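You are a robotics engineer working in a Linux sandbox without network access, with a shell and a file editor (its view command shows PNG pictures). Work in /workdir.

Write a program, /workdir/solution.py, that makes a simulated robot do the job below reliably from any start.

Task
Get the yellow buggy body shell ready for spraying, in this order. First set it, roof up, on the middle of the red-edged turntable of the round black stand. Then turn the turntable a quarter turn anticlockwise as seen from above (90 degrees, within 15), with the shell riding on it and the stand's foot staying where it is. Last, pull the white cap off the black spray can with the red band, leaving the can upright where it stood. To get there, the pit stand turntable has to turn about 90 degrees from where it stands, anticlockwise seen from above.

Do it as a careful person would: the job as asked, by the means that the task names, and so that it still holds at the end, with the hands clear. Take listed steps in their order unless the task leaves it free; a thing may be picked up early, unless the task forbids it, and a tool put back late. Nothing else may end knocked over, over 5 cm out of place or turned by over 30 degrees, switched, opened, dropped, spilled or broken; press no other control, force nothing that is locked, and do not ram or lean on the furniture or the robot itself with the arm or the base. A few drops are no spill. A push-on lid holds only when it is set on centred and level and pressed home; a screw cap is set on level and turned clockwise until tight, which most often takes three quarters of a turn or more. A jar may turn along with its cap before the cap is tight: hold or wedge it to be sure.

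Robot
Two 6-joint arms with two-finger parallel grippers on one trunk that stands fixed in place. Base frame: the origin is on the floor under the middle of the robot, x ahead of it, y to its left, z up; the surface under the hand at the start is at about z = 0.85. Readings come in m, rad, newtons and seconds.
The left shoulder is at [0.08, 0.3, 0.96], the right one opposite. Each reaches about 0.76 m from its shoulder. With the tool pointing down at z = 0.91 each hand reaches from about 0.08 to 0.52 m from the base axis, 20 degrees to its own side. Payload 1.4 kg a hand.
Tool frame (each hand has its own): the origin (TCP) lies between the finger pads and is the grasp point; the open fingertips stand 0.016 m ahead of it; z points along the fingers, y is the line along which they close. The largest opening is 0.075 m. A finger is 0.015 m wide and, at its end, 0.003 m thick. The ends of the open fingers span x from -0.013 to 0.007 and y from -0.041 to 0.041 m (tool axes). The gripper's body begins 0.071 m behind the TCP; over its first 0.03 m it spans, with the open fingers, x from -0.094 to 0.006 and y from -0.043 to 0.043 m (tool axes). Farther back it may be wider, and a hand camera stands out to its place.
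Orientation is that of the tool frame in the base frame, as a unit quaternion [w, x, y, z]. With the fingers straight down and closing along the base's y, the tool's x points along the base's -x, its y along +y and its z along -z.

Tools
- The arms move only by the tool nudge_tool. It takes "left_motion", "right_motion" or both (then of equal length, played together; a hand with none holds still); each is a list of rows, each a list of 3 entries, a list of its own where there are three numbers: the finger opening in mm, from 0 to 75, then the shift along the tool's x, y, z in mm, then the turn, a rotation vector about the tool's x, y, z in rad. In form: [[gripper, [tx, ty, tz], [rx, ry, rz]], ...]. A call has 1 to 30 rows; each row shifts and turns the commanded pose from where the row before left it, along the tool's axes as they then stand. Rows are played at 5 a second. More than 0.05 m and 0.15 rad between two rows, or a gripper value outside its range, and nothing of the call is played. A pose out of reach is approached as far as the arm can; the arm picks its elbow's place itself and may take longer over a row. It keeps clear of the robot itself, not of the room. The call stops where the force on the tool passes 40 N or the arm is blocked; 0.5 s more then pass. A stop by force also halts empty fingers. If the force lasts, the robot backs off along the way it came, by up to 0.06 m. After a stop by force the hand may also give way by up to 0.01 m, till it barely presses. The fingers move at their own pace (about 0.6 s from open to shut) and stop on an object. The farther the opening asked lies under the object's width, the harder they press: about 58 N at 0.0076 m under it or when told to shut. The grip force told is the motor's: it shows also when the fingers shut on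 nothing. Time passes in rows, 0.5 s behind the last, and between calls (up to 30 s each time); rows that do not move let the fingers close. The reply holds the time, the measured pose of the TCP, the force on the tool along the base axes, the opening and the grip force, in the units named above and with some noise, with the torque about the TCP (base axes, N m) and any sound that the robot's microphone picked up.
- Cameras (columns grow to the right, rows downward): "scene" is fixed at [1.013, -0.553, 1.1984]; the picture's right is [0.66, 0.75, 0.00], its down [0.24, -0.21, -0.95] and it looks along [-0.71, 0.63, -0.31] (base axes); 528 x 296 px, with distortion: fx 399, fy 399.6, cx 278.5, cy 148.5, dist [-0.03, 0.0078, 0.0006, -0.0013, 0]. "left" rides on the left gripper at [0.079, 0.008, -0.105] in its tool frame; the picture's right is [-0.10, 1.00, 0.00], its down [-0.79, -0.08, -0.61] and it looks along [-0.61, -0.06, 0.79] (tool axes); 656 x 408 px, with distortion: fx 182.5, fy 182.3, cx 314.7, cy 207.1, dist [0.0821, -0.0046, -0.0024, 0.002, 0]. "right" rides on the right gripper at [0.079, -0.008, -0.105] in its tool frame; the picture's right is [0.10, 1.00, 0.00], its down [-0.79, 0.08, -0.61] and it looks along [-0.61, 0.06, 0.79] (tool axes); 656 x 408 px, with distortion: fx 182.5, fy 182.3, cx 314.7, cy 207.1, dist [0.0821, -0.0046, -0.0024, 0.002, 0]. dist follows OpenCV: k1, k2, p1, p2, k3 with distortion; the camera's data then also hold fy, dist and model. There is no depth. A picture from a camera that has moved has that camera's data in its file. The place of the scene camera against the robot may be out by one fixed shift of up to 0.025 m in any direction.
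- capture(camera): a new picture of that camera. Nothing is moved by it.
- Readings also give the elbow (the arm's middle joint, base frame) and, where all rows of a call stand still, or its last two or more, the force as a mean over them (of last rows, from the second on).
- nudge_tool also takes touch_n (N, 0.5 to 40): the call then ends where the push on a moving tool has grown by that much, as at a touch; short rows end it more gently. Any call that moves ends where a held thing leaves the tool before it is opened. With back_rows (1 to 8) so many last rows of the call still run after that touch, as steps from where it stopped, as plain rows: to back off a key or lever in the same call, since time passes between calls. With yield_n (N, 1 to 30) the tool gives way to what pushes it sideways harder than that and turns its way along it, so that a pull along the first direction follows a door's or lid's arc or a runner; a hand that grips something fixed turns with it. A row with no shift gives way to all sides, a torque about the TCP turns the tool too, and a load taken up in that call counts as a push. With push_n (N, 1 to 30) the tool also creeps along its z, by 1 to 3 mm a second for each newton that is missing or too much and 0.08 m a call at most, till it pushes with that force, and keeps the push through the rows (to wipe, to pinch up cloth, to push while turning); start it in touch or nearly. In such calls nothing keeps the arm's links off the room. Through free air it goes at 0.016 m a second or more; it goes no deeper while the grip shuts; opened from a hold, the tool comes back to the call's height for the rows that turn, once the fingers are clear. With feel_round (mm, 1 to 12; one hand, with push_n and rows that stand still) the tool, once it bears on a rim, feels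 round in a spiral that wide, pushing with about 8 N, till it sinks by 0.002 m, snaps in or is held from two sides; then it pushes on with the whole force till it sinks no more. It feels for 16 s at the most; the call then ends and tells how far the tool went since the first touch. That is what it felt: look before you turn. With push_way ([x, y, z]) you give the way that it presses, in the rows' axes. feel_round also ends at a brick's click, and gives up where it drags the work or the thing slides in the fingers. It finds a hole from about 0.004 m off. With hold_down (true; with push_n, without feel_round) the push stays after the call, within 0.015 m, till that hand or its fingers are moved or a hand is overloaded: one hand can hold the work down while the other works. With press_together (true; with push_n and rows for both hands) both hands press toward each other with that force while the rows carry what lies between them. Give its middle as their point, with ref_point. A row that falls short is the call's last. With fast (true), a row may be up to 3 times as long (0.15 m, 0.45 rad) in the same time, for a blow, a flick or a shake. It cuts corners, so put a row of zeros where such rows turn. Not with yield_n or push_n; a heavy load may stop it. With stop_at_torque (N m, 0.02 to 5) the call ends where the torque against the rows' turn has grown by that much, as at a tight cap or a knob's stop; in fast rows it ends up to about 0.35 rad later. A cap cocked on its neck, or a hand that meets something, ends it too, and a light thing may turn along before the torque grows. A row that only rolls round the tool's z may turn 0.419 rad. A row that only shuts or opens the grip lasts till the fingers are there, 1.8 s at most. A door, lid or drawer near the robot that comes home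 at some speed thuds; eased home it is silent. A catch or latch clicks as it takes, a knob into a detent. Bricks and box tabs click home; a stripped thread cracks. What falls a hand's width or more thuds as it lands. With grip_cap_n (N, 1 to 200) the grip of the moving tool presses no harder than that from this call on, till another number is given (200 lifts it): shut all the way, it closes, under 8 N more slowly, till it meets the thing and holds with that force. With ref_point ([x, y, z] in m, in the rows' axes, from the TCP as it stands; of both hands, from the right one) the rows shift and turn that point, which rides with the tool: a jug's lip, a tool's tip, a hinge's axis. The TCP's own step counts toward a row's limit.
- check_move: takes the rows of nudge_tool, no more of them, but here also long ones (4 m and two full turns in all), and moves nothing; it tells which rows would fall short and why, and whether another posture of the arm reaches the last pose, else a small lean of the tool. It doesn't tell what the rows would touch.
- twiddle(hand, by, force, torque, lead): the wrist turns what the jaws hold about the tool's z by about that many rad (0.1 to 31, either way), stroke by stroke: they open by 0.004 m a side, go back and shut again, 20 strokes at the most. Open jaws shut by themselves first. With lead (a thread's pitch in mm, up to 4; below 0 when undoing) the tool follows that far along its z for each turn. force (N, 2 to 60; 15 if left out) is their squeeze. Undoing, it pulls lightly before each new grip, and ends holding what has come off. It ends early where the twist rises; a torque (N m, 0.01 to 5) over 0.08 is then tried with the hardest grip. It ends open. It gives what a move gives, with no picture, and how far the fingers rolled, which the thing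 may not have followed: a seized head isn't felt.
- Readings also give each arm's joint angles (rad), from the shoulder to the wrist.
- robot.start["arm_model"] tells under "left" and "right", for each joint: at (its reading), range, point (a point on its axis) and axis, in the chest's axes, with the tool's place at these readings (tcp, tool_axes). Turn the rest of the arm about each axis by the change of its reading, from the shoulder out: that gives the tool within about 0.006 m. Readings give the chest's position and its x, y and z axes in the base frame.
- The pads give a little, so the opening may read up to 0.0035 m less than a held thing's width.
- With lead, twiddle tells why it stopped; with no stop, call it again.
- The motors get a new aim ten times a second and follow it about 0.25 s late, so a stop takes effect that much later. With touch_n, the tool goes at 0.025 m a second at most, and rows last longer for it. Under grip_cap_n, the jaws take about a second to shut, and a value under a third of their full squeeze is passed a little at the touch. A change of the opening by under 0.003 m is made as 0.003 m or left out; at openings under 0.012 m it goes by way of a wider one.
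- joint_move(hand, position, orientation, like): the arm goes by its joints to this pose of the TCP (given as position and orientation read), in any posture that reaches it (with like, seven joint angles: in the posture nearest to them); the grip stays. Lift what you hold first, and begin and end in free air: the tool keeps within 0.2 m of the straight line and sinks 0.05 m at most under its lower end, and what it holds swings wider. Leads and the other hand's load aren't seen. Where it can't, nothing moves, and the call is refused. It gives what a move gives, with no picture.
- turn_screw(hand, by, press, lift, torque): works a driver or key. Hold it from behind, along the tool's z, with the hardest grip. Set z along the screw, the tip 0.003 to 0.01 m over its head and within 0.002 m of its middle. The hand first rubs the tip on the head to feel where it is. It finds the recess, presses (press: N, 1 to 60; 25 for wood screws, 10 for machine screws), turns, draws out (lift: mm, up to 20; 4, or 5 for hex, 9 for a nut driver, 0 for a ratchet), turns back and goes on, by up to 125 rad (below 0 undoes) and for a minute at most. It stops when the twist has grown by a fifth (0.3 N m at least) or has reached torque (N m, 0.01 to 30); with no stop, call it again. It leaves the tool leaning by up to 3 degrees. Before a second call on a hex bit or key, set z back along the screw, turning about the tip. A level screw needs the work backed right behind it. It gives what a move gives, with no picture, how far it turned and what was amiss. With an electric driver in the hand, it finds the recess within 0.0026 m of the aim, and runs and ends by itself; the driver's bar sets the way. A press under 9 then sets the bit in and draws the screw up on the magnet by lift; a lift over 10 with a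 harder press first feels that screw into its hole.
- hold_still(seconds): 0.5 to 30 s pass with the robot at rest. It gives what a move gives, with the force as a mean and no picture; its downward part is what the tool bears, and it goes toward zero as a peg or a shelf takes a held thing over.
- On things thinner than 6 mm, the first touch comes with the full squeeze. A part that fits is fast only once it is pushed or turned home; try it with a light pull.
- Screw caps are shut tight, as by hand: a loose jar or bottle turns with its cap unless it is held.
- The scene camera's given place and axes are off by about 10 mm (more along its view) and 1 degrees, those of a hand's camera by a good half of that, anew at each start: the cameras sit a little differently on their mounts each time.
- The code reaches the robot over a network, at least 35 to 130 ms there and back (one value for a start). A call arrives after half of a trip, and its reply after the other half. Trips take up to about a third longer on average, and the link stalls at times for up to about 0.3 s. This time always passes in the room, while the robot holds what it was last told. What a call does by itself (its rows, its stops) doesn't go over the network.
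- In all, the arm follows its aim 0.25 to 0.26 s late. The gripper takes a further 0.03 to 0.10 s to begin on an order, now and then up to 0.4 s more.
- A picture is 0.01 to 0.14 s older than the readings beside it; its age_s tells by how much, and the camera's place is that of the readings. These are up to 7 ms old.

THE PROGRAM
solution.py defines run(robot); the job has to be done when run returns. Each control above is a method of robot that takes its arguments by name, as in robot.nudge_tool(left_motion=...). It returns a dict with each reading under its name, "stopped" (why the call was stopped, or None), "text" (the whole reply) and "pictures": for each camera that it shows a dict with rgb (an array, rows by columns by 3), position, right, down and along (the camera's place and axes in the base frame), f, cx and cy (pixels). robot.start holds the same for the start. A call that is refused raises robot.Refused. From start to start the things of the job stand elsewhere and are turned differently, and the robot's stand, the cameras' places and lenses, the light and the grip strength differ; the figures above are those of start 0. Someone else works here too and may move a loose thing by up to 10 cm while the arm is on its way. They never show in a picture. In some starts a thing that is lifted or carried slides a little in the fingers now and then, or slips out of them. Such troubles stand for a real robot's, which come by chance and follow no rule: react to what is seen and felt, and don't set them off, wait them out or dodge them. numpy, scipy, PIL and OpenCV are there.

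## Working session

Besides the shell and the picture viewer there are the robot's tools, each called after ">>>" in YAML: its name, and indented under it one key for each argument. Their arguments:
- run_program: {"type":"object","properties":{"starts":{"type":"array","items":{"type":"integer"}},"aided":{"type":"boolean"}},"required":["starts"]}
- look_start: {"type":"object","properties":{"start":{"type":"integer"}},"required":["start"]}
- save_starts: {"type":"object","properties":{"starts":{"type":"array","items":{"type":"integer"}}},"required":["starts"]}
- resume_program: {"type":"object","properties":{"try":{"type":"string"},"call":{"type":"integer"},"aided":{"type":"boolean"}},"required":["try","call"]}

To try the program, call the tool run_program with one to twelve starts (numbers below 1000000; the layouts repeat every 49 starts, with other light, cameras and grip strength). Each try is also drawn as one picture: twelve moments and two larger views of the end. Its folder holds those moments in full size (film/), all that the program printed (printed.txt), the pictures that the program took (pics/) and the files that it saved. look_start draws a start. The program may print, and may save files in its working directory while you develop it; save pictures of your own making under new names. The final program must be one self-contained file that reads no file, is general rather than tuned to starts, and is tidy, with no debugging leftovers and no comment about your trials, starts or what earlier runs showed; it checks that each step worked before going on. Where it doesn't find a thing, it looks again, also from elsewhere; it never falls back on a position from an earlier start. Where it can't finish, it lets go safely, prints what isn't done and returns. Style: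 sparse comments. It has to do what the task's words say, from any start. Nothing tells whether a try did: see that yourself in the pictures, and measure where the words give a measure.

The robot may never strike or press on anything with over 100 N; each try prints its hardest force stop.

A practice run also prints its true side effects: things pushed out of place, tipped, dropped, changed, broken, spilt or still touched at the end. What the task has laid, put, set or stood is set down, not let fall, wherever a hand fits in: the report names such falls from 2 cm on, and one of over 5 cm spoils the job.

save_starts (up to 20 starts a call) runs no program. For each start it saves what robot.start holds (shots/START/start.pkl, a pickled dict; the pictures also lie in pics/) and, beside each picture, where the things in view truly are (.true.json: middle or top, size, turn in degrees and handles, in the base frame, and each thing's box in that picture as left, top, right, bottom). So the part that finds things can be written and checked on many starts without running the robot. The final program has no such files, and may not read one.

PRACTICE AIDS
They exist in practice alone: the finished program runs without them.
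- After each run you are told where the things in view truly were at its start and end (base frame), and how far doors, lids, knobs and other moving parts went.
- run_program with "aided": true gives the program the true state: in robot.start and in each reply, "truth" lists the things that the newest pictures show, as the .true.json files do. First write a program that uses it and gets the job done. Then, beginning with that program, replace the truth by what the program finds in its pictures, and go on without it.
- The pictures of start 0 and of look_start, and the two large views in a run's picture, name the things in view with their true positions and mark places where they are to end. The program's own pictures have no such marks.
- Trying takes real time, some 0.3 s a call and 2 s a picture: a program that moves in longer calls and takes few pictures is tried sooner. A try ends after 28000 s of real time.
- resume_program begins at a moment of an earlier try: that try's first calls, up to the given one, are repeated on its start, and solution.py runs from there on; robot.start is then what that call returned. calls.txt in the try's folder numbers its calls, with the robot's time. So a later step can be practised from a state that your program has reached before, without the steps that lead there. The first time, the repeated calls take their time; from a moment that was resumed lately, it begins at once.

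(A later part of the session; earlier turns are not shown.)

```bash
cd /workdir; cat dev/arm.py dev/kin.py dev/bench.py
```

```text
class Failed(Exception):
    pass


def read_pose(reply, side):
    w, x, y, z = reply[side + "_orientation"]
    return frame(Rotation.from_quat([x, y, z, w]).as_matrix(), reply[side + "_position"])


def between(A, B, u):
    return frame(A[:3, :3] @ rot(u * rotvec(A[:3, :3].T @ B[:3, :3])), A[:3, 3] + u * (B[:3, 3] - A[:3, 3]))


def apart(A, B):
    return np.linalg.norm(A[:3, 3] - B[:3, 3]), np.linalg.norm(rotvec(A[:3, :3].T @ B[:3, :3]))


def spaced(A, B, step, turn):
    d, a = apart(A, B)
    n = max(1, int(np.ceil(max(d / step, a / turn) - 1e-6)))
    return [between(A, B, i / n) for i in range(1, n + 1)]


def aim(p, tilt, heading):
    """Tool pose at p, leaning outward from straight down by tilt toward heading."""
    s, c = np.sin(tilt), np.cos(tilt)
    return frame(rotz(heading) @ np.array([[-c, 0, s], [0, 1, 0], [-s, 0, -c]]), p)


def tilt_of(T):
    return np.arccos(-T[2, 2])


def heading_of(T):
    return np.arctan2(-T[0, 1], T[1, 1])


def backed(T, distance):
    return shifted(T, -distance * T[:3, 2])


def raised(T, height):
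    return shifted(T, height * UP)


# How far the joints' readings and the arm's height may be out; and the height and turn that the mat shows.
READING_SPREAD = np.r_[np.radians([0.8, 0.6, 0.01, 0.3, 2.0, 1.5, 3.4]), 0.002]
LEVEL_SPREAD = np.r_[0.0016, np.radians([0.3, 0.3, 0.3])]


class Arm:
    """One arm. Its poses are true ones: the readings, put right by what its camera has seen of the mat."""

    def __init__(self, robot, side, latest):
        self.robot, self.side, self.latest, self.other = robot, side, latest, None
        start = robot.start
        self.kin = Kinematics(start["arm_model"][side], frame(np.array(start["chest axes"]).T, start["chest position"]))
        self.command = self.reading()
        self.grip = min(75.0, 1000 * self.opening() + 1)
        self.offsets, self.shift = np.zeros(7), np.zeros(3)
        self.clues, self.spread = [], np.diag(READING_SPREAD ** 2)
        self.lens = View(start["pictures"][side])
        self.given_mount = inv(self.reading()) @ self.lens.pose
        self.shots = []
        self.dbg_miss = np.zeros(4)
        self.sight(self.lens)

    def reading(self):
        return read_pose(self.latest, self.side)

    def opening(self):
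        return self.latest[self.side + "_opening"]

    def force(self):
        return np.array(self.latest[self.side + "_force"])

    def pose(self):
        return shifted(self.kin.turned(self.reading(), self.offsets), self.shift)

    def as_read(self, T):
        return self.kin.turned(shifted(T, -self.shift), -self.offsets)

    def joints(self, T):
        return self.kin.solve(shifted(T, -self.shift))[0]

    def room(self, T):
        return self.kin.solve(shifted(T, -self.shift), self.offsets)[1]

    def reaching(self, T, most=0.15):
        """The pose T, leaning outward by as much more as it takes to reach it."""
        leaning = (T @ frame(rot([0, -a, 0])) for a in np.arange(0, most + 0.001, 0.015))
        return next((U for U in leaning if self.room(U) > 0.1), T)

    def outward(self, p):
        return np.arctan2(*(p - self.kin.base)[1::-1])

    def balls(self, T, opening):
        return np.vstack([hand_balls(T, opening), arm_balls(self.kin.links(self.joints(T))[0] + self.shift)])

    def hidden(self, opening):
        return cv2.dilate(paint(self.lens, hand_parts(opening), self.mount), np.ones((7, 7)))

    def sight(self, view, calibrate=True):
        if calibrate and len(self.shots) < 6:
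            self.shots.append((view, self.opening()))
            self.mount = fit_mount(self.shots, self.given_mount)[0]
        camera, area = level(view, self.pose() @ self.mount)
        agrees = area > 0.006 and self.learn(camera, min(area / 0.02, 1))
        pose = self.pose() @ self.mount
        if agrees and area > 0.011:
            pose = frame(camera[:3, :3], [*pose[:2, 3], camera[2, 3]])
        self.dbg = (area, agrees)
        return Sight(view, pose, self.hidden(self.opening()), agrees and area > 0.011)

    def learn(self, camera, weight):
        """Fits the errors of the readings to this camera pose and to earlier ones; tells whether it agrees with them."""
        def miss(x):
            C = raised(self.kin.turned(self.reading(), x[:7]), x[7]) @ self.mount
            return weight * np.r_[camera[2, 3] - C[2, 3], rotvec(camera[:3, :3] @ C[:3, :3].T)] / LEVEL_SPREAD

        x, before = np.r_[self.offsets, self.shift[2]], self.pose()
        J = np.column_stack([(miss(x) - miss(x + 1e-5 * e)) / 1e-5 for e in np.eye(8)])
        self.dbg_miss = miss(x) / weight * LEVEL_SPREAD
        surprise = miss(x) @ np.linalg.solve(J @ self.spread @ J.T + np.eye(4), miss(x))
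        self.clues = self.clues[-14:] + [np.column_stack([J, miss(x) + J @ x])]
        clues = np.array(self.clues)
        for k in range(4):
            misfit = ((clues @ np.r_[x, -1]) ** 2).sum(1)
            misfit[-1] = misfit[-1] if k else surprise
            trust = 1 / (1 + misfit / 40) ** 2
            N = np.einsum("n,nai,naj->ij", trust * np.r_[np.ones(len(clues) - 1), 3], clues, clues)
            self.spread = np.linalg.inv(N[:8, :8] + np.diag(READING_SPREAD ** -2))
            x = self.spread @ N[:8, 8]
        self.offsets, self.shift[2] = x[:7], x[7]
        self.shift[:2] += (before - self.pose())[:2, 3]
        return trust[-1] > 0.4

    def look(self, calibrate=False):
        return self.sight(View(self.robot.capture(camera=self.side)["pictures"][self.side]), calibrate)

    def send(self, commands, step=0.02, turn=0.08, rest=0, **options):
        """Moves the commanded pose through these poses; gives the reason if the arm was stopped."""
        poses = [self.command]
        for T in commands:
            poses += spaced(poses[-1], T, step, turn)
        steps = [inv(A) @ B for A, B in zip(poses, poses[1:])] + [np.eye(4)] * rest
        rows = [[float(self.grip), (1000 * D[:3, 3]).tolist(), rotvec(D[:3, :3]).tolist()] for D in steps]
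        self.command = poses[-1]
        for i in range(0, len(rows), 30):
            self.latest.update(self.robot.nudge_tool(**{self.side + "_motion": rows[i:i + 30]}, **options))
            if self.latest["stopped"]:
                self.command, self.other.command = self.reading(), self.other.reading()
                break
        return self.latest["stopped"]

    def go(self, *path, **options):
        return self.send([self.as_read(T) for T in path], **options)

    def push_on(self, *path, **options):
        """Like go, but keeps the lead that the command has over the hand, as soft joints need."""
        R = self.reading()
        lead_p, lead_R = self.command[:3, 3] - R[:3, 3], self.command[:3, :3] @ R[:3, :3].T
        lead_p *= 0.025 / max(np.linalg.norm(lead_p), 0.025)
        return self.send([frame(lead_R @ G[:3, :3], G[:3, 3] + lead_p) for G in map(self.as_read, path)], **options)

    def settle(self, T, within=0.0015, tries=4):
        for _ in range(tries):
            d, a = apart(self.pose(), T)
            if d < within and a < 0.02 or self.push_on(T, step=0.008) or "out of reach" in self.latest["text"]:
                break
        return apart(self.pose(), T)[0]

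    def fingers(self, width, rest=2, **options):
        self.grip = width
        self.send([], rest=rest, **options)
        return self.opening()
import numpy as np
from scipy.spatial.transform import Rotation

UP = np.array([0.0, 0.0, 1.0])
STIFFNESS = np.array([80, 80, np.inf, 80, 10, 10, 10])


def unit(v):
    v = np.asarray(v, float)
    return v / np.linalg.norm(v)


def rot(v):
    return Rotation.from_rotvec(v).as_matrix()


def rotvec(R):
    return Rotation.from_matrix(R).as_rotvec()


def rotz(a):
    c, s = np.cos(a), np.sin(a)
    return np.array([[c, -s, 0], [s, c, 0], [0, 0, 1.0]])


def wrap(a):
    return (a + np.pi) % (2 * np.pi) - np.pi


def frame(R=None, p=None):
    T = np.eye(4)
    if R is not None:
        T[:3, :3] = R
    if p is not None:
        T[:3, 3] = p
    return T


def inv(T):
    return frame(T[:3, :3].T, -T[:3, :3].T @ T[:3, 3])


def apply(T, P):
    return np.asarray(P) @ T[:3, :3].T + T[:3, 3]


def shifted(T, v):
    return frame(T[:3, :3], T[:3, 3] + np.asarray(v))


def yaw(T):
    return np.arctan2(T[1, 0], T[0, 0])


def across(A, B):
    return np.hypot(*(A[:2, 3] - B[:2, 3]))


class Kinematics:
    """Closed-form model of one arm, taken from the robot's own description of it."""

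    def __init__(self, model, chest):
        self.at = np.array(model["at"])
        self.range = np.array(model["range"])
        P = apply(chest, model["point"])
        A = np.array(model["axis"]) @ chest[:3, :3].T
        tcp = apply(chest, model["tcp"])
        axes = chest[:3, :3] @ np.array(model["tool_axes"]).T
        self.base = np.array([P[0, 0], P[0, 1], P[1, 2]])
        side = unit(A[1])
        ahead = np.cross(side, UP)
        self.azimuth = np.arctan2(ahead[1], ahead[0])
        wrist = P[6] + A[6] * np.dot(P[5] - P[6], A[6])
        self.lead = np.dot(P[1] - self.base, ahead)
        links = [P[3] - P[1], P[4] - P[3], wrist - P[4]]
        self.length = np.array([np.hypot(v @ ahead, v[2]) for v in links])
        self.offset = (tcp - wrist) @ axes
        self.sign = np.array([np.sign(A[0, 2]), 1, 0, 1, 1, np.sign(A[5] @ ahead), np.sign(A[6] @ axes[:, 2])])
        pitch = [np.arctan2(v @ ahead, v[2]) for v in links]
        self.bend = wrap(self._split(axes, self.azimuth)[0] - pitch[2])
        _, swing, roll = self._split(axes, self.azimuth)
        self.zero = np.array([self.azimuth, pitch[0], 0, pitch[1] - pitch[0], wrap(pitch[2] - pitch[1]), swing, roll])

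    @staticmethod
    def _split(R, azimuth):
        M = rotz(-azimuth) @ R
        pitch = np.arctan2(M[0, 2], M[2, 2]) % (2 * np.pi)
        swing = np.arcsin(np.clip(M[1, 2], -1, 1))
        return pitch, swing, np.arctan2(M[1, 0], M[1, 1])

    def solve(self, T, offsets=0.0):
        """Joint angles for a tool pose and the least distance (rad) of their readings from a limit; below 0 if out of reach."""
        w = T[:3, 3] - T[:3, :3] @ self.offset - self.base
        azimuth = np.arctan2(w[1], w[0])
        pitch, swing, roll = self._split(T[:3, :3], azimuth)
        pitch -= self.bend
        a, b, c = self.length
        r = np.hypot(w[0], w[1]) - self.lead - c * np.sin(pitch)
        h = w[2] - c * np.cos(pitch)
        cos_elbow = (r * r + h * h - a * a - b * b) / (2 * a * b)
        elbow = np.arccos(np.clip(cos_elbow, -1, 1))
        upper = np.arctan2(r, h) - np.arctan2(b * np.sin(elbow), a + b * np.cos(elbow))
        angles = np.array([azimuth, upper, 0, elbow, pitch - upper - elbow, swing, roll])
        q = self.at + self.sign * wrap(angles - self.zero)
        room = np.delete(np.minimum(q - offsets - self.range[:, 0], self.range[:, 1] - q + offsets), 2).min()
        return q, min(room, 5 * (np.hypot(w[0], w[1]) - 0.16), elbow - 0.25 if cos_elbow < 1 else 0.75 - cos_elbow)

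    def links(self, q):
        """Places of shoulder, elbow, wrist pitch joint and wrist centre, and the joints' plain angles."""
        g = self.zero + self.sign * (np.asarray(q) - self.at)
        ahead, pitch = rotz(g[0])[:, 0], np.cumsum(g[[1, 3, 4]])[:, None]
        steps = self.length[:, None] * (ahead * np.sin(pitch) + UP * np.cos(pitch))
        return np.cumsum([self.base + ahead * self.lead, *steps], axis=0), g

    def tool(self, q):
        places, g = self.links(q)
        R = rotz(g[0]) @ rot([0, g[[1, 3, 4]].sum() + self.bend, 0]) @ rot([-g[5], 0, 0]) @ rotz(g[6])
        return frame(R, places[-1] + R @ self.offset)

    def turned(self, T, angles):
        """The pose that the tool comes to from T when the joints turn by these angles."""
        q = self.solve(T)[0]
        return self.tool(q + angles) @ inv(self.tool(q)) @ T

    def bearing(self, T, force):
        """The pose to command so that the soft joints rest at T and exert this force there."""
        q = self.solve(T)[0]
        lever = np.array([self.tool(q + e * 1e-5)[:3, 3] - self.tool(q)[:3, 3] for e in np.eye(7)]) / 1e-5
        return self.turned(T, lever @ force / STIFFNESS)
WALL_SPACE = 0.21
CAP_HEIGHT = CAP_Z[1] - CAP_Z[0]
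WING_POINTS = np.array(list(product(np.linspace(-0.1035, -0.077, 5), np.linspace(-0.0435, 0.0435, 15), (0.026, 0.035, 0.043))))
SHELL_TREE = cKDTree(np.vstack([SKIN.reshape(-1, 3), WING_POINTS]))
OUTLINES = {
    "shell": np.vstack([SKIN[0, ::3, ::24].reshape(-1, 3), SKIN[1, ::6, 12], WING_POINTS[WING_POINTS[:, 2] != 0.035][::3], *WING[1:]]),
    "stand": np.vstack([circle(FOOT_RADIUS, 0, 16)[0], rectangle(PLATE, PAD_Z, [-1, 0, 1])[0]]),
    "can": np.vstack([circle(CAN_RADIUS, z, 12)[0] for z in np.linspace(0, CAP_Z[1], 6)]),
    "cap": np.vstack([circle(CAN_RADIUS, z, 16)[0] for z in (0, CAP_HEIGHT)])}


def beyond(*overshoots):
    """Signed distance from a solid, given how far points lie beyond each of its bounds."""
    d = np.array(overshoots)
    return np.sqrt((np.maximum(d, 0) ** 2).sum(0)) + np.minimum(d.max(0), 0)


def from_post(P, radius, top):
    return beyond(np.hypot(P[..., 0], P[..., 1]) - radius, P[..., 2] - top)


def from_plate(P):
    return beyond(abs(P[..., 0]) - PLATE[0], abs(P[..., 1]) - PLATE[1], abs(P[..., 2] - PAD_Z + 0.005) - 0.005)


def from_foot(P):
    return np.minimum(from_post(P, FOOT_RADIUS, 0.012), from_post(P, 0.022, PLATE_Z[0]))


def from_shell(P):
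    d = beyond(abs(P[:, 0]) - 0.104, abs(P[:, 1]) - 0.05, abs(P[:, 2] - 0.023) - 0.023)
    near = d < 0.045
    d[near] = SHELL_TREE.query(P[near])[0]
    return d


SHAPES = {"shell": from_shell, "stand": lambda P: np.minimum(from_foot(P), from_plate(P)), "foot": from_foot,
          "can": partial(from_post, radius=CAN_RADIUS, top=CAP_Z[1]), "cap": partial(from_post, radius=CAN_RADIUS, top=CAP_HEIGHT)}


def outline(name, T):
    P = apply(T, OUTLINES[name])
    return np.column_stack([P, np.zeros(len(P))])


def ball_gap(A, B):
    return (cdist(A[:, :3], B[:, :3]) - A[:, 3:] - B[:, 3]).min()


class Bench:
    """What is known of the bench: the poses of the things on it and where its mat lies bare."""

    def __init__(self):
        self.things, self.eyes = {}, {}
        self.bare = np.zeros(CELLS.shape[:2], bool)
        self.left_end = 0.3

    def changed(self, **changes):
        """A bench like this one, with other poses for some things, or None to leave them out."""
        other = copy(self)
        other.things = {name: T for name, T in {**self.things, **changes}.items() if T is not None}
        return other

    def note(self, sight, keep=True):
        if sight.levelled:
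            self.left_end = MAT_Y[sight.bare.any(0)].max(initial=self.left_end)
            self.bare |= keep & (sight.bare > 0)

    def footprint(self, name, margin, shadow=False):
        """Cells of the mat under a thing, with a margin; and those that it hid from the last look at it."""
        P = apply(self.things[name], OUTLINES[name])
        if shadow:
            eye = self.eyes[name]
            P = np.vstack([P, P + (P - eye) * np.minimum((P[:, 2:] - TABLE) / np.maximum(eye[2] - P[:, 2:], 1e-3), 0.4)])
        mask = cv2.fillConvexPoly(np.zeros(self.bare.shape, np.uint8), cv2.convexHull(on_map(P).round().astype(np.int32)), 1)
        return cv2.distanceTransform(1 - mask, cv2.DIST_L2, 3) * CELL <= margin

    def free_depth(self, *lifted):
        """Gives a function for how deep points lie within free mat; the places of the lifted things count as free."""
        free = self.bare.copy()
        for name in lifted:
            free |= self.footprint(name, 0.016, shadow=name == "shell")
        for name in self.things.keys() - set(lifted):
            free &= ~self.footprint(name, 0)
        free = cv2.morphologyEx(free.astype(np.uint8), cv2.MORPH_CLOSE, np.ones((3, 3)))
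        depth = cv2.distanceTransform(np.pad(free[1:-1, 1:-1], 1), cv2.DIST_L2, 3) * CELL
        return lambda P: sample(depth, on_map(P))

    def things_gap(self, balls, **changes):
        """Least distance of the balls from the things."""
        return min([(SHAPES[name](apply(inv(T), balls[:, :3])) - balls[:, 3]).min()
                    for name, T in self.changed(**changes).things.items()], default=1.0)

    def gap(self, balls, **changes):
        """The same with the bench top and the wall beyond the bench's left end."""
        bounds = np.minimum(balls[:, 2] - TABLE, self.left_end + WALL_SPACE - balls[:, 1])
        return min((bounds - balls[:, 3]).min(), self.things_gap(balls, **changes))
```

```bash
cd /workdir; cat dev/plan.py dev/body.py dev/dbg.py
```

```text
OPEN, HOVER, QUARTER = 0.075, 0.04, np.pi / 2
ASIDE = [(0.04, 0), (0.04, 0.05), (0.09, 0.02), (0.09, 0.1), (0.03, 0.16), (0.15, 0.08), (0.15, 0.2), (0.22, 0.16)]


def leg(arm, A, B):
    """Poses from A to B: on the straight line if that is within reach, or else joint by joint."""
    path = spaced(A, B, 0.025, 0.1)
    least = min(0, arm.room(A), arm.room(B))
    if min(map(arm.room, path)) < least - 1e-6:
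        a, b = arm.joints(A), arm.joints(B)
        path = [shifted(arm.kin.tool(a + (b - a) * u), arm.shift) for u in np.linspace(0, 1, 2 * len(path) + 1)[1:-1]] + [B]
    return path


def route(bench, arm, goal, load=None, space=0.025):
    """The shortest of some ways to the goal that keeps the arm and its load (name, pose in the hand) clear."""
    start, other = arm.pose(), arm.other.balls(arm.other.pose(), arm.other.opening())
    length = lambda A, B: np.dot(apart(A, B), [1, 0.08])
    random = np.random.default_rng(0)

    def gap(T):
        balls = arm.balls(T, arm.opening())
        if load:
            balls = np.vstack([balls, outline(load[0], T @ load[1])])
        return min(bench.gap(balls, **({load[0]: None} if load else {})), ball_gap(balls, other))

    def clearance(A, B):
        worst = 0
        for T in leg(arm, A, B):
            wanted = min(space, *(g + 0.25 * length(T, E) for E, g in ends))
            worst = min(worst, gap(T) - wanted, T[2, 3] + 0.02 - min(start[2, 3], goal[2, 3]))
            if worst <= best:
                break
        return worst

    def stops(E, spread):
        inward = -rotz(arm.outward(E[:3, 3]))[:, 0]
        poses = [backed(E, 0.08)] + [shifted(E, up * UP + back * inward) for up, back in ASIDE]
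        if spread:
            poses += [shifted(arm.kin.tool(q), arm.shift) for q in random.normal(arm.joints(E), spread, (120, 7))]
        poses = [T for T in poses if arm.room(T) > 0.02 and T[2, 3] >= E[2, 3] - 0.005]
        return [(0, E)] + [(clearance(E, T), T) for T in poses]

    ends = [(start, gap(start) - 0.003), (goal, max(gap(goal), 0) - 0.003)]
    best, path = -0.012, None
    for spread in (0, 0.25, 0.45):
        ways = product(stops(start, spread), stops(goal, spread))
        for (a, A), (b, B) in sorted(ways, key=lambda v: length(start, v[0][1]) + length(v[0][1], v[1][1]) + length(v[1][1], goal)):
            worst = min(a, b, clearance(A, B)) if min(a, b) > best else best
            if worst > best:
                best, path = worst, leg(arm, start, A) + leg(arm, A, B) + leg(arm, B, goal)
            if best >= 0:
                break
        if best > -0.005:
            break
    if path is None:
        raise Failed(f"the {arm.side} arm finds no free way")
    return path


def vantages(bench, arm, names, heading=None, tilt=0.7, busy=()):
    """Poses from which the hand's camera has the whole of these things in view, best first; busy are balls to keep clear of."""
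    P = np.vstack([apply(bench.things[name], OUTLINES[name]) for name in names])
    centre, hidden = (P.max(0) + P.min(0)) / 2, cv2.dilate(arm.hidden(OPEN), np.ones((21, 21)))
    outward, mat = arm.outward(centre), CELLS[::10, ::10][bench.bare[::10, ::10]]
    other = np.vstack([arm.other.balls(arm.other.pose(), OPEN), *busy])
    found = []
    for side, lean, dip in product(np.radians(range(-60, 61, 20)), (0.3, 0.5, 0.7, 0.9, 1.1), (0.2, 0.3, 0.4, 0.5)):
        T = aim(np.zeros(3), lean, outward + side)
        for far in (0.2, 0.225, 0.25, 0.28, 0.32, 0.37, 0.43):
            V = shifted(T, centre - far * aim(centre, lean + dip, outward + side)[:3, 2] - apply(T, arm.mount[:3, 3]))
            px = arm.lens.project(P, V @ arm.mount)
            if not arm.lens.inside(px, 16).all() or sample(hidden, px).mean() > 0.03 or arm.room(V) < 0.1:
                continue
            balls, eye = arm.balls(V, OPEN), apply(V, arm.mount[:3, 3])
            lines = np.vstack([strung([*eye, 0], [*p, 0], 0.03) for p in P[::5]])
            if min(bench.gap(balls), ball_gap(balls, other)) > 0.035 and eye[2] > TABLE + 0.11:
                blocked = bench.things_gap(lines, **dict.fromkeys(names)) < 0.005
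                off = abs(side if heading is None else wrap(outward + side - heading))
                near = mat[np.linalg.norm(mat - eye, axis=1) < min(2.8 * (eye[2] - TABLE), 0.36)]
                area = arm.lens.inside(arm.lens.project(near, V @ arm.mount)).sum() * (10 * CELL) ** 2
                found.append((far + 0.06 * off + 0.05 * abs(lean - tilt) + 0.15 * blocked + 6 * max(0.02 - area, 0), V))
                break
    return [V for _, V in sorted(found, key=lambda t: t[0])]


# The shut fingers where they cross the turntable's edge: distance ahead of the TCP and half thickness.
BLADE = np.array([[0.0125, 0.0015], [0.01, 0.002], [0.007, 0.0025], [0.004, 0.003], [0.001, 0.004], [-0.005, 0.006]])
PUSH_Z = TABLE + 0.046


def pushing(P, corner, way, tilt, heading, slack=0.0):
    """Pose of the shut hand that touches the turntable P by a corner, so as to turn it this way round."""
    long_side = corner[0] * corner[1] * way < 0
    a = np.arctan2(corner[1], corner[0]) + yaw(P) - way * np.radians(np.arange(0, 45, 0.5))
    ahead = rotz(heading)[:, 0]
    tcp = P[:3, 3] * [1, 1, 0] + UP * PUSH_Z - BLADE[0, 0] * ahead
    tcp = tcp + ((0.058 if long_side else 0.0605) + slack) * np.column_stack([np.cos(a), np.sin(a), 0 * a])
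    free = (from_plate(apply(inv(P), tcp[:, None] + BLADE[:, :1] * ahead)) - BLADE[:, 1]).min(1) >= min(slack, 0.007) - 0.0005
    return aim(tcp[free.argmax()], tilt, heading) if free.any() else None


def plan_push(bench, arm, P, S, angle, short_side=8.0, least=-0.003):
    """Cost and poses of the best push that turns the turntable P, with the shell S on it, by this angle."""
    way, riding = np.sign(angle), inv(P) @ S
    stages = [P @ frame(rotz(a)) for a in np.linspace(0, angle, int(abs(angle) / 0.27) + 2)]
    headings = arm.outward(P[:3, 3]) + np.radians(np.arange(-75, 76, 15))
    swerve = abs(headings[:, None] - headings)
    swerve = np.where(swerve < 0.3, 0.3 * swerve, np.inf)
    best = (np.inf, None)
    for corner, tilt in product(product([-PLATE[0], PLATE[0]], [-PLATE[1], PLATE[1]]), (0.75, 0.9, 1.05)):
        handicap = 0 if corner[0] * corner[1] * way < 0 else short_side
        if from_shell(apply(inv(riding), [[*corner, PAD_Z]]))[0] < least + 0.005 or handicap >= best[0]:
            continue

        def price(T, Q, reach=0.02):
            if T is None or arm.room(T) < reach:
                return np.inf
            balls = arm.balls(T, 0)
            gap = bench.gap(balls, stand=None, foot=Q, shell=None)
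            graze = (from_shell(apply(inv(Q @ riding), balls[:, :3])) - balls[:, 3]).min()
            return np.exp(2 - min(gap, graze) / 0.004) + 0.1 / (1 + 10 * arm.room(T)) if gap > 0.002 and graze > least else np.inf

        entry = [pushing(P, corner, way, tilt, h, 0.01) for h in headings]
        total = np.array([price(T, P) + (0 if T is None else price(raised(T, HOVER), P, 0)) for T in entry])
        total += handicap + 40 * max(tilt - 0.85, 0) ** 2
        paths = [[T] for T in entry]
        for k, Q in enumerate(stages):
            turning = total + (swerve if k else np.where(swerve == 0, 0, np.inf))
            total, before = turning.min(1), turning.argmin(1)
            poses = [pushing(Q, corner, way, tilt, h) if t < best[0] else None for h, t in zip(headings, total)]
            total = total + [price(T, Q) for T in poses]
            paths = [paths[i] + [T] for i, T in zip(before, poses)]
        leave = [pushing(Q, corner, way, tilt, h, 0.01) if t < best[0] else None for h, t in zip(headings, total)]
        total = total + [price(T, Q) + (0 if T is None else price(raised(T, HOVER), Q, 0)) for T in leave]
        if total.min() < best[0]:
            best = (total.min(), paths[total.argmin()] + [leave[total.argmin()]])
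    return best


GRIP_PLACE, BALANCE = -0.012, 0.007
HOLD_TILTS = (0.15, 0.25, 0.35, 0.45, 0.55, 0.65, 0.75, 0.85, 0.92, 0.98, 1.04, 1.09, 1.15, 1.2)


def shell_hold(tilt, heading, roll=0.0):
    return frame(rot([roll, 0, 0]), [GRIP_PLACE, 0, 0.0425 + 0.012 * abs(roll)]) @ aim(np.zeros(3), tilt, heading)


def margin(bench, arm, path, **changes):
    """The less of the open hand's clearance and of its reach to spare, along these poses."""
    room = min(map(arm.room, path))
    return room if room < 0 else min(0.1 * room, *(bench.gap(arm.balls(T, OPEN), **changes) for T in path))


def descent(G, height=HOVER):
    return [raised(G, height), raised(G, height / 2), G]


def shell_holds(bench, arm, S, skew=0.0, roll=0.0, steepest=1.2):
    """The holds by the cabin that the hand can take on the shell where it lies."""
    holds = [shell_hold(tilt, end + skew, roll) for tilt in HOLD_TILTS if tilt <= steepest for end in (0, np.pi)]
    return [H for H in holds if margin(bench, arm, descent(S @ H), shell=None if skew or roll else S) > 0.004]


def sweep(S, P, angle):
    """Where the shell S passes while the turntable P turns by this angle, and a little more."""
    turns = np.linspace(-0.1 * np.sign(angle), angle + 0.12 * np.sign(angle), 24)
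    return np.vstack([outline("shell", P @ frame(rotz(a)) @ inv(P) @ S) for a in turns])


def resting_places(bench, arm, P, angle):
    """Poses for the shell on the turntable P from which it can be turned by this angle, each with a cost.

    The hollow shell stands on its rim and is heavy at the tail, so it has to lie across the pad and a little forward.
    """
    places = []
    for a in np.radians(np.add.outer([0, 180], np.arange(40, 141, 10)).ravel()):
        S = P @ lying([0, 0, a], PAD_Z) @ frame(p=[BALANCE, 0, 0])
        gap = bench.things_gap(sweep(S, P, angle), shell=None, stand=None)
        if gap > 0.008:
            slant = 10 * max(abs(np.cos(a)) - 0.3, 0) ** 2
            places.append((slant + np.exp(3 - gap / 0.004) + plan_push(bench, arm, P, S, angle, np.inf, 0.002)[0], S))
    return [(cost, S) for cost, S in places if np.isfinite(cost)]


def plan_carry(bench, arm, S, places):
    """The hold on the shell and its pose on the turntable, or None if no one hold serves for both places."""
    best = (np.inf, None)
    for H, (cost, D) in product(shell_holds(bench, arm, S), places):
        cost += 3 * (tilt_of(H) - 0.7) ** 2 + 0.2 * abs(wrap(yaw(D) - yaw(S)))
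        if cost < best[0]:
            path = [arm.reaching(T, most) for T, most in zip(descent(D @ H), (0.15, 0.12, 0.09))]
            spare, pitch = margin(bench, arm, path, shell=D), np.mean([tilt_of(T) - tilt_of(H) for T in path])
            cost += 0.15 / min(arm.room(S @ H), arm.room(path[2])) + 100 * pitch + np.exp(2 - spare / 0.003) if spare > 0.004 else np.inf
            best = min(best, (cost, (H, D)), key=lambda t: t[0])
    return best[1]


def plan_drag(bench, arm, S, places):
    """Hand poses that pinch the shell, askew if need be, and slide it over bare mat to where it can be carried from."""
    depth, pivot = bench.free_depth("shell"), frame(p=[GRIP_PLACE, 0, 0])
    is_free = lambda path: all(depth(apply(T, OUTLINES["shell"])).min() > 0.004 for T in path)
    slant = lambda M: abs(np.sin(yaw(M) - arm.outward(M[:3, 3])))
    ends = [lying([S[0, 3] + dx, S[1, 3] + dy, yaw(S) + np.radians(turn)], TABLE)
            for dx, dy, turn in product(np.arange(-0.14, 0.03, 0.02), np.arange(-0.06, 0.07, 0.02), range(-90, 91, 15))]
    ends = [M for M in ends if slant(M) < 0.72 and is_free([M])]
    ends.sort(key=lambda M: across(M, S) + 0.01 * apart(M, S)[1] + 0.1 * slant(M) + 2 * max(across(M, frame(p=arm.kin.base)) - 0.55, 0))
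    served = {}
    for skew, roll in sorted(product(np.radians(range(-40, 41, 10)), (0, -0.15, 0.15, -0.3, 0.3)), key=lambda g: g[0] ** 2 + 12 * g[1] ** 2):
        A = S @ pivot @ frame(rotz(skew)) @ inv(pivot)
        holds = [inv(A) @ S @ H for H in shell_holds(bench, arm, S, skew, roll, 0.92) if arm.room(S @ H) > 0.08]
        if not holds or not is_free(spaced(S, A, 0.01, 0.1)):
            continue
        for k, M in enumerate(ends[:150]):
            via = frame(A[:3, :3], M[:3, 3])
            path = spaced(A, via, 0.015, 0.15) + spaced(via, M, 0.015, 0.15)
            if served.get(k, True) and is_free(path):
                spare = lambda H: margin(bench, arm, descent(M @ H) + [T @ H for T in path], shell=None)
                H = max(holds, key=spare)
                if spare(H) > 0.004:
                    served[k] = plan_carry(bench, arm, M, places)
                    if served[k]:
                        return [T @ H for T in (A, via, M)]
    return None


def plan_shell(bench, right, left):
    """A plan to carry the shell to the turntable and None, or None and one to slide it first; None if there is neither."""
    S, P = bench.things["shell"], bench.things["stand"]
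    for pusher in (right, left):
        places = resting_places(bench, pusher, P, QUARTER)
        carry = plan_carry(bench, right, S, places)
        drag = plan_drag(bench, right, S, places) if places and not carry and S[2, 3] == TABLE else None
        if carry or drag:
            return carry, drag
    return None


def turning_room(bench, right, left, D, angle):
    """Balls that fill the room needed to turn the turntable, with the shell at D, by this angle."""
    P = bench.things["stand"]
    for arm in (right, left):
        path = plan_push(bench, arm, P, D, angle)[1]
        if path:
            return np.vstack([sweep(D, P, angle)] + [arm.balls(T, 0) for T in path])
    return None


BODY_HOLD, CAP_HOLD, STANDOFF = 0.112, 0.181, 0.08


def approach(G):
    return [backed(G, STANDOFF), backed(G, STANDOFF / 2), G]


def can_holds(bench, arm, C, *others):
    """Nearly level holds on the can's body that also serve at its other places, each with its margin."""
    found = []
    for a in np.radians(range(-80, 31, 8)):
        for tilt in (1.55, 1.47, 1.39):
            H = backed(aim(UP * BODY_HOLD, tilt, arm.outward(C[:3, 3]) + a), 0.003)
            spare = min(margin(bench, arm, approach(T @ H) + [raised(T @ H, 0.02)], can=None) for T in (C, *others))
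            if spare > 0.008:
                found.append((min(spare, 0.05 * (tilt - 1.2)), H))
                break
    return found


def plan_uncap(bench, left, right, C, home, steepest=1.5):
    """Holds on the can at C, on its body for the left hand and on its cap for the right; or None."""
    if right.room(aim(C[:3, 3] + UP * CAP_HOLD, steepest, right.outward(C[:3, 3]))) < 0.1:
        return None
    bodies = [(m, G, left.balls(C @ G, OPEN)) for m, G in can_holds(bench, left, C, home)]
    best = (np.inf, None)
    for tilt, a in product(np.arange(0.9, steepest + 0.01, 0.1), np.radians(range(-30, 61, 10))):
        H = aim(UP * CAP_HOLD, tilt, right.outward(C[:3, 3]) + a)
        path = approach(C @ H) + [raised(C @ H, 0.04)]
        spare = margin(bench, right, path, can=None)
        if spare > 0.006:
            balls = np.vstack([right.balls(T, OPEN) for T in path[1:3]])
            for m, G, holder in bodies:
                gap = ball_gap(balls, holder)
                cost = 4 * max(tilt - 1, 0) ** 2 + sum(np.exp(1 - g / 0.008) for g in (gap, spare, m))
                best = min(best, (cost if gap > 0.004 else np.inf, (G, H)), key=lambda t: t[0])
    return best[1]


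def can_shifts(bench, C):
    """Places near the can, nearest first, that it can be moved to over bare mat."""
    depth = bench.free_depth("can")
    steps = np.arange(-0.135, 0.136, 0.015)
    for d in sorted(product(steps, steps, [0]), key=np.linalg.norm)[1:]:
        M = shifted(C, d)
        path = spaced(C, M, 0.01, 1)
        if all(depth(T[None, :3, 3])[0] > CAN_RADIUS + 0.004 for T in path) and bench.things_gap(outline("can", M), can=None) > 0.03:
            yield M


CAP_DOWN_TILT = 0.95


def plan_cap_place(bench, arm, height, busy):
    """The hand's pose that sets the cap, held at this height over its rim, on the nearest roomy patch of mat."""
    spots = CELLS[::8, ::8].reshape(-1, 3)
    free, front = bench.free_depth(), MAT_X[bench.bare.any(1)].min(initial=1)
    depth = free(spots)
    cost = np.linalg.norm((spots - arm.pose()[:3, 3])[:, :2], axis=1) - 6 * np.minimum(depth, 0.075)
    for i in np.argsort(cost):
        if depth[i] > CAN_RADIUS + 0.012:
            for a in (0, -0.35, 0.35, -0.7, 0.7):
                T = aim(spots[i] + UP * height, CAP_DOWN_TILT, arm.outward(spots[i]) + a)
                behind = T[:3, 3] - np.outer(np.arange(0.04, 0.17, 0.02), unit(T[:3, 2] * [1, 1, 0]))
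                on_mat = behind[behind[:, 0] > front + 0.03]
                if (free(on_mat) > 0.02).all() and min(map(arm.room, descent(T, 0.07))) > 0.1:
                    balls = np.vstack([arm.balls(U, OPEN) for U in descent(T, 0.07)] + [outline("cap", frame(p=spots[i]))])
                    if min(bench.things_gap(balls), ball_gap(balls, busy)) > 0.03:
                        return T
    raise Failed("no free place for the cap")
def strung(a, b, gap):
    a, b = np.array(a, float), np.array(b, float)
    return a + (b - a) * np.linspace(0, 1, int(np.ceil(np.linalg.norm((b - a)[:3]) / gap)) + 1)[:, None]


def beads(*corners, gap=6):
    """Balls (x, y, z, radius, given in mm) along a line through these corners."""
    return np.vstack([strung(a, b, gap) for a, b in zip(corners, corners[1:])]) / 1000


FINGER_BALLS = np.vstack([
    beads((-6, 1, 12, 1), (0, 1, 16, 1), (5, 1, 15, 1), (3, 4, -11, 4), gap=4),
    beads((3, 4, -11, 4), (0, 16, -50, 7)), beads((0, 3, -11, 3), (2, 4, -52, 4), gap=10),
    beads((-6, 1, 12, 1), (-37, 3, -23, 3), gap=4), beads((-37, 3, -23, 3), (-58, 4, -42, 4), (-88, 5, -53, 5)),
    beads((-14, 5, -14, 5), (-26, 10, -48, 11), gap=10)])
BODY_BALLS = np.vstack([beads((-2, y, -69, 10), (-84, y, -69, 10), gap=14) for y in (-38, -13, 13, 38)]
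                       + [beads((-44, 0, -95, 31), (-44, 0, -175, 31), gap=20), beads((-82, -12, -88, 14), (-82, 12, -88, 14), gap=12),
                          beads((-15, 0, -124, 6), (80, 0, -117, 9), gap=12), beads((84, -8, -112, 15), (84, 8, -112, 15), gap=16)])


def moved(T, balls):
    return np.column_stack([apply(T, balls[:, :3]), balls[:, 3]])


def hand_balls(T, opening):
    finger = FINGER_BALLS + [0, opening / 2, 0, 0]
    return moved(T, np.vstack([finger, finger * [1, -1, 1, 1], BODY_BALLS]))


def arm_balls(joints):
    _, elbow, pitch, wrist = joints
    motor = wrist + 0.065 * unit(wrist - pitch)
    u = np.linspace(0, 1, 7)[:, None]
    return np.column_stack([np.vstack([elbow + (pitch - elbow) * u, pitch + (motor - pitch) * u]), np.full(14, 0.04)])
import pickle, time
np.set_printoptions(precision=4, suppress=True, linewidth=200)
_LOG = open('log.txt', 'w')
_SIGHTS, _TRUTH, PUSHLOG, _LAST = [], {}, False, [None]
def say(*a):
    print(*a, file=_LOG); _LOG.flush()
def st(A, tag=''):
    say(tag, A.side, 't', A.latest['time_s'], 'p', A.pose()[:3, 3], 'lead', ((A.command[:3, 3] - A.reading()[:3, 3]) * 1000).round(1), 'F', A.force(), 'op', A.opening(), A.latest['stopped'] or '')
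def _note_truth(r):
    for a in r.get('truth', []): _TRUTH[a['name']] = a
def _look(self, calibrate=False):
    r = self.robot.capture(camera=self.side); _note_truth(r)
    s = self.sight(View(r['pictures'][self.side]), calibrate)
    import re
    _SIGHTS.append(dict(side=self.side, pose=s.pose, levelled=s.levelled, mount=self.mount, opening=self.opening(), reading=self.reading(), truth=dict(_TRUTH), t=self.latest['time_s']))
    pickle.dump(_SIGHTS, open('sights.pkl', 'wb')); _LOG.write(f'#{len(_SIGHTS) - 1} ')
    _LAST[0] = s
    return s
Arm.look = _look
def _tr(name):
    if name == 'shell' and 'buggy body shell' in _TRUTH:
        t = _TRUTH['buggy body shell']; return np.array(t['centre']), t['yaw'] - 90, t['tilt']
    if name == 'stand' and 'pit stand turntable' in _TRUTH:
        t = _TRUTH['pit stand turntable']; return np.array(t['centre']), t['now'], 0
    if name == 'can' and 'red spray paint can' in _TRUTH:
        t = _TRUTH['red spray paint can']; return np.array(t['centre']), 0, t['tilt']
def dbg_spot(job, name, T):
    t = _tr(name)
    if T is None: say('  spot', name, 'MISS')
    else: say('  spot', name, T[:3, 3].round(4), round(np.degrees(yaw(T)), 1), '' if t is None else f'| err {(1000 * (T[:2, 3] - t[0][:2])).round(1)} {np.degrees(wrap(yaw(T) - np.radians(t[1]))):.1f} tilt {t[2]}')
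def _aided(job): return 'truth' in job.robot.start
def dbg_watch(job, S, F, Q, share, counts):
    P = job.things['stand']; D = inv(S) @ shifted(F, (P - Q)[:3, 3] * [1, 1, 0]); t, u = _tr('shell'), _tr('stand')
    true = '' if t is None else f'| true {(1000 * (apply(inv(S), t[0] + (P[:3, 3] - u[0]) * [1, 1, 0]) - [0, 0, .022])).round(1)} tilt {t[2]} yaw {np.degrees(wrap(np.radians(t[1]) - yaw(S))):.1f}'
    say('  watch op', job.right.opening(), 'share', round(share, 2), counts.tolist(), 'stand', (1000 * (Q - P)[:2, 3]).round(1), 'miss', (1000 * D[:3, 3]).round(1), np.degrees(rotvec(D[:3, :3])).round(1), true)
def dbg_offset(job):
    a, b = _tr('shell'), _tr('stand')
    if a and b: say('TRUE OFFSET', (1000 * rotz(-np.radians(a[1])) @ (b[0] - a[0]))[:2].round(1), 'rel', round((a[1] - b[1]) % 180), 'tilt', a[2])
def dbg_push(job, arm, T):
    say('  push err', (1000 * (arm.pose() - T)[:3, 3]).round(1), 'F', arm.force(), 'finger at', np.degrees(np.arctan2(*(T - job.things['stand'])[1::-1, 3])).round(1))
    if _aided(job) and PUSHLOG: _note_truth(job.robot.capture(camera='scene')); say('      plate', _tr('stand')[:2])
def dbg_can(job):
    if _aided(job):
        _note_truth(job.robot.capture(camera='scene'))
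        say('  truth', [(_TRUTH[n]['centre'], _TRUTH[n]['tilt']) for n in ('red spray paint can', 'lid') if n in _TRUTH])
_DUMPS = [0]
def dbg_dump(job):
    _DUMPS[0] += 1; say('DUMP', _DUMPS[0])
    z = {a.side: {k: a.__dict__[k] for k in ('offsets', 'shift', 'clues', 'spread', 'mount', 'command')} for a in (job.left, job.right)}
    z.update(bench={k: job.bench.__dict__[k] for k in ('things', 'eyes', 'bare', 'left_end')}, latest={k: v for k, v in job.left.latest.items() if k != 'pictures'}, can_home=job.can_home)
    pickle.dump(z, open(f'dump_{_DUMPS[0]}.pkl', 'wb'))
```

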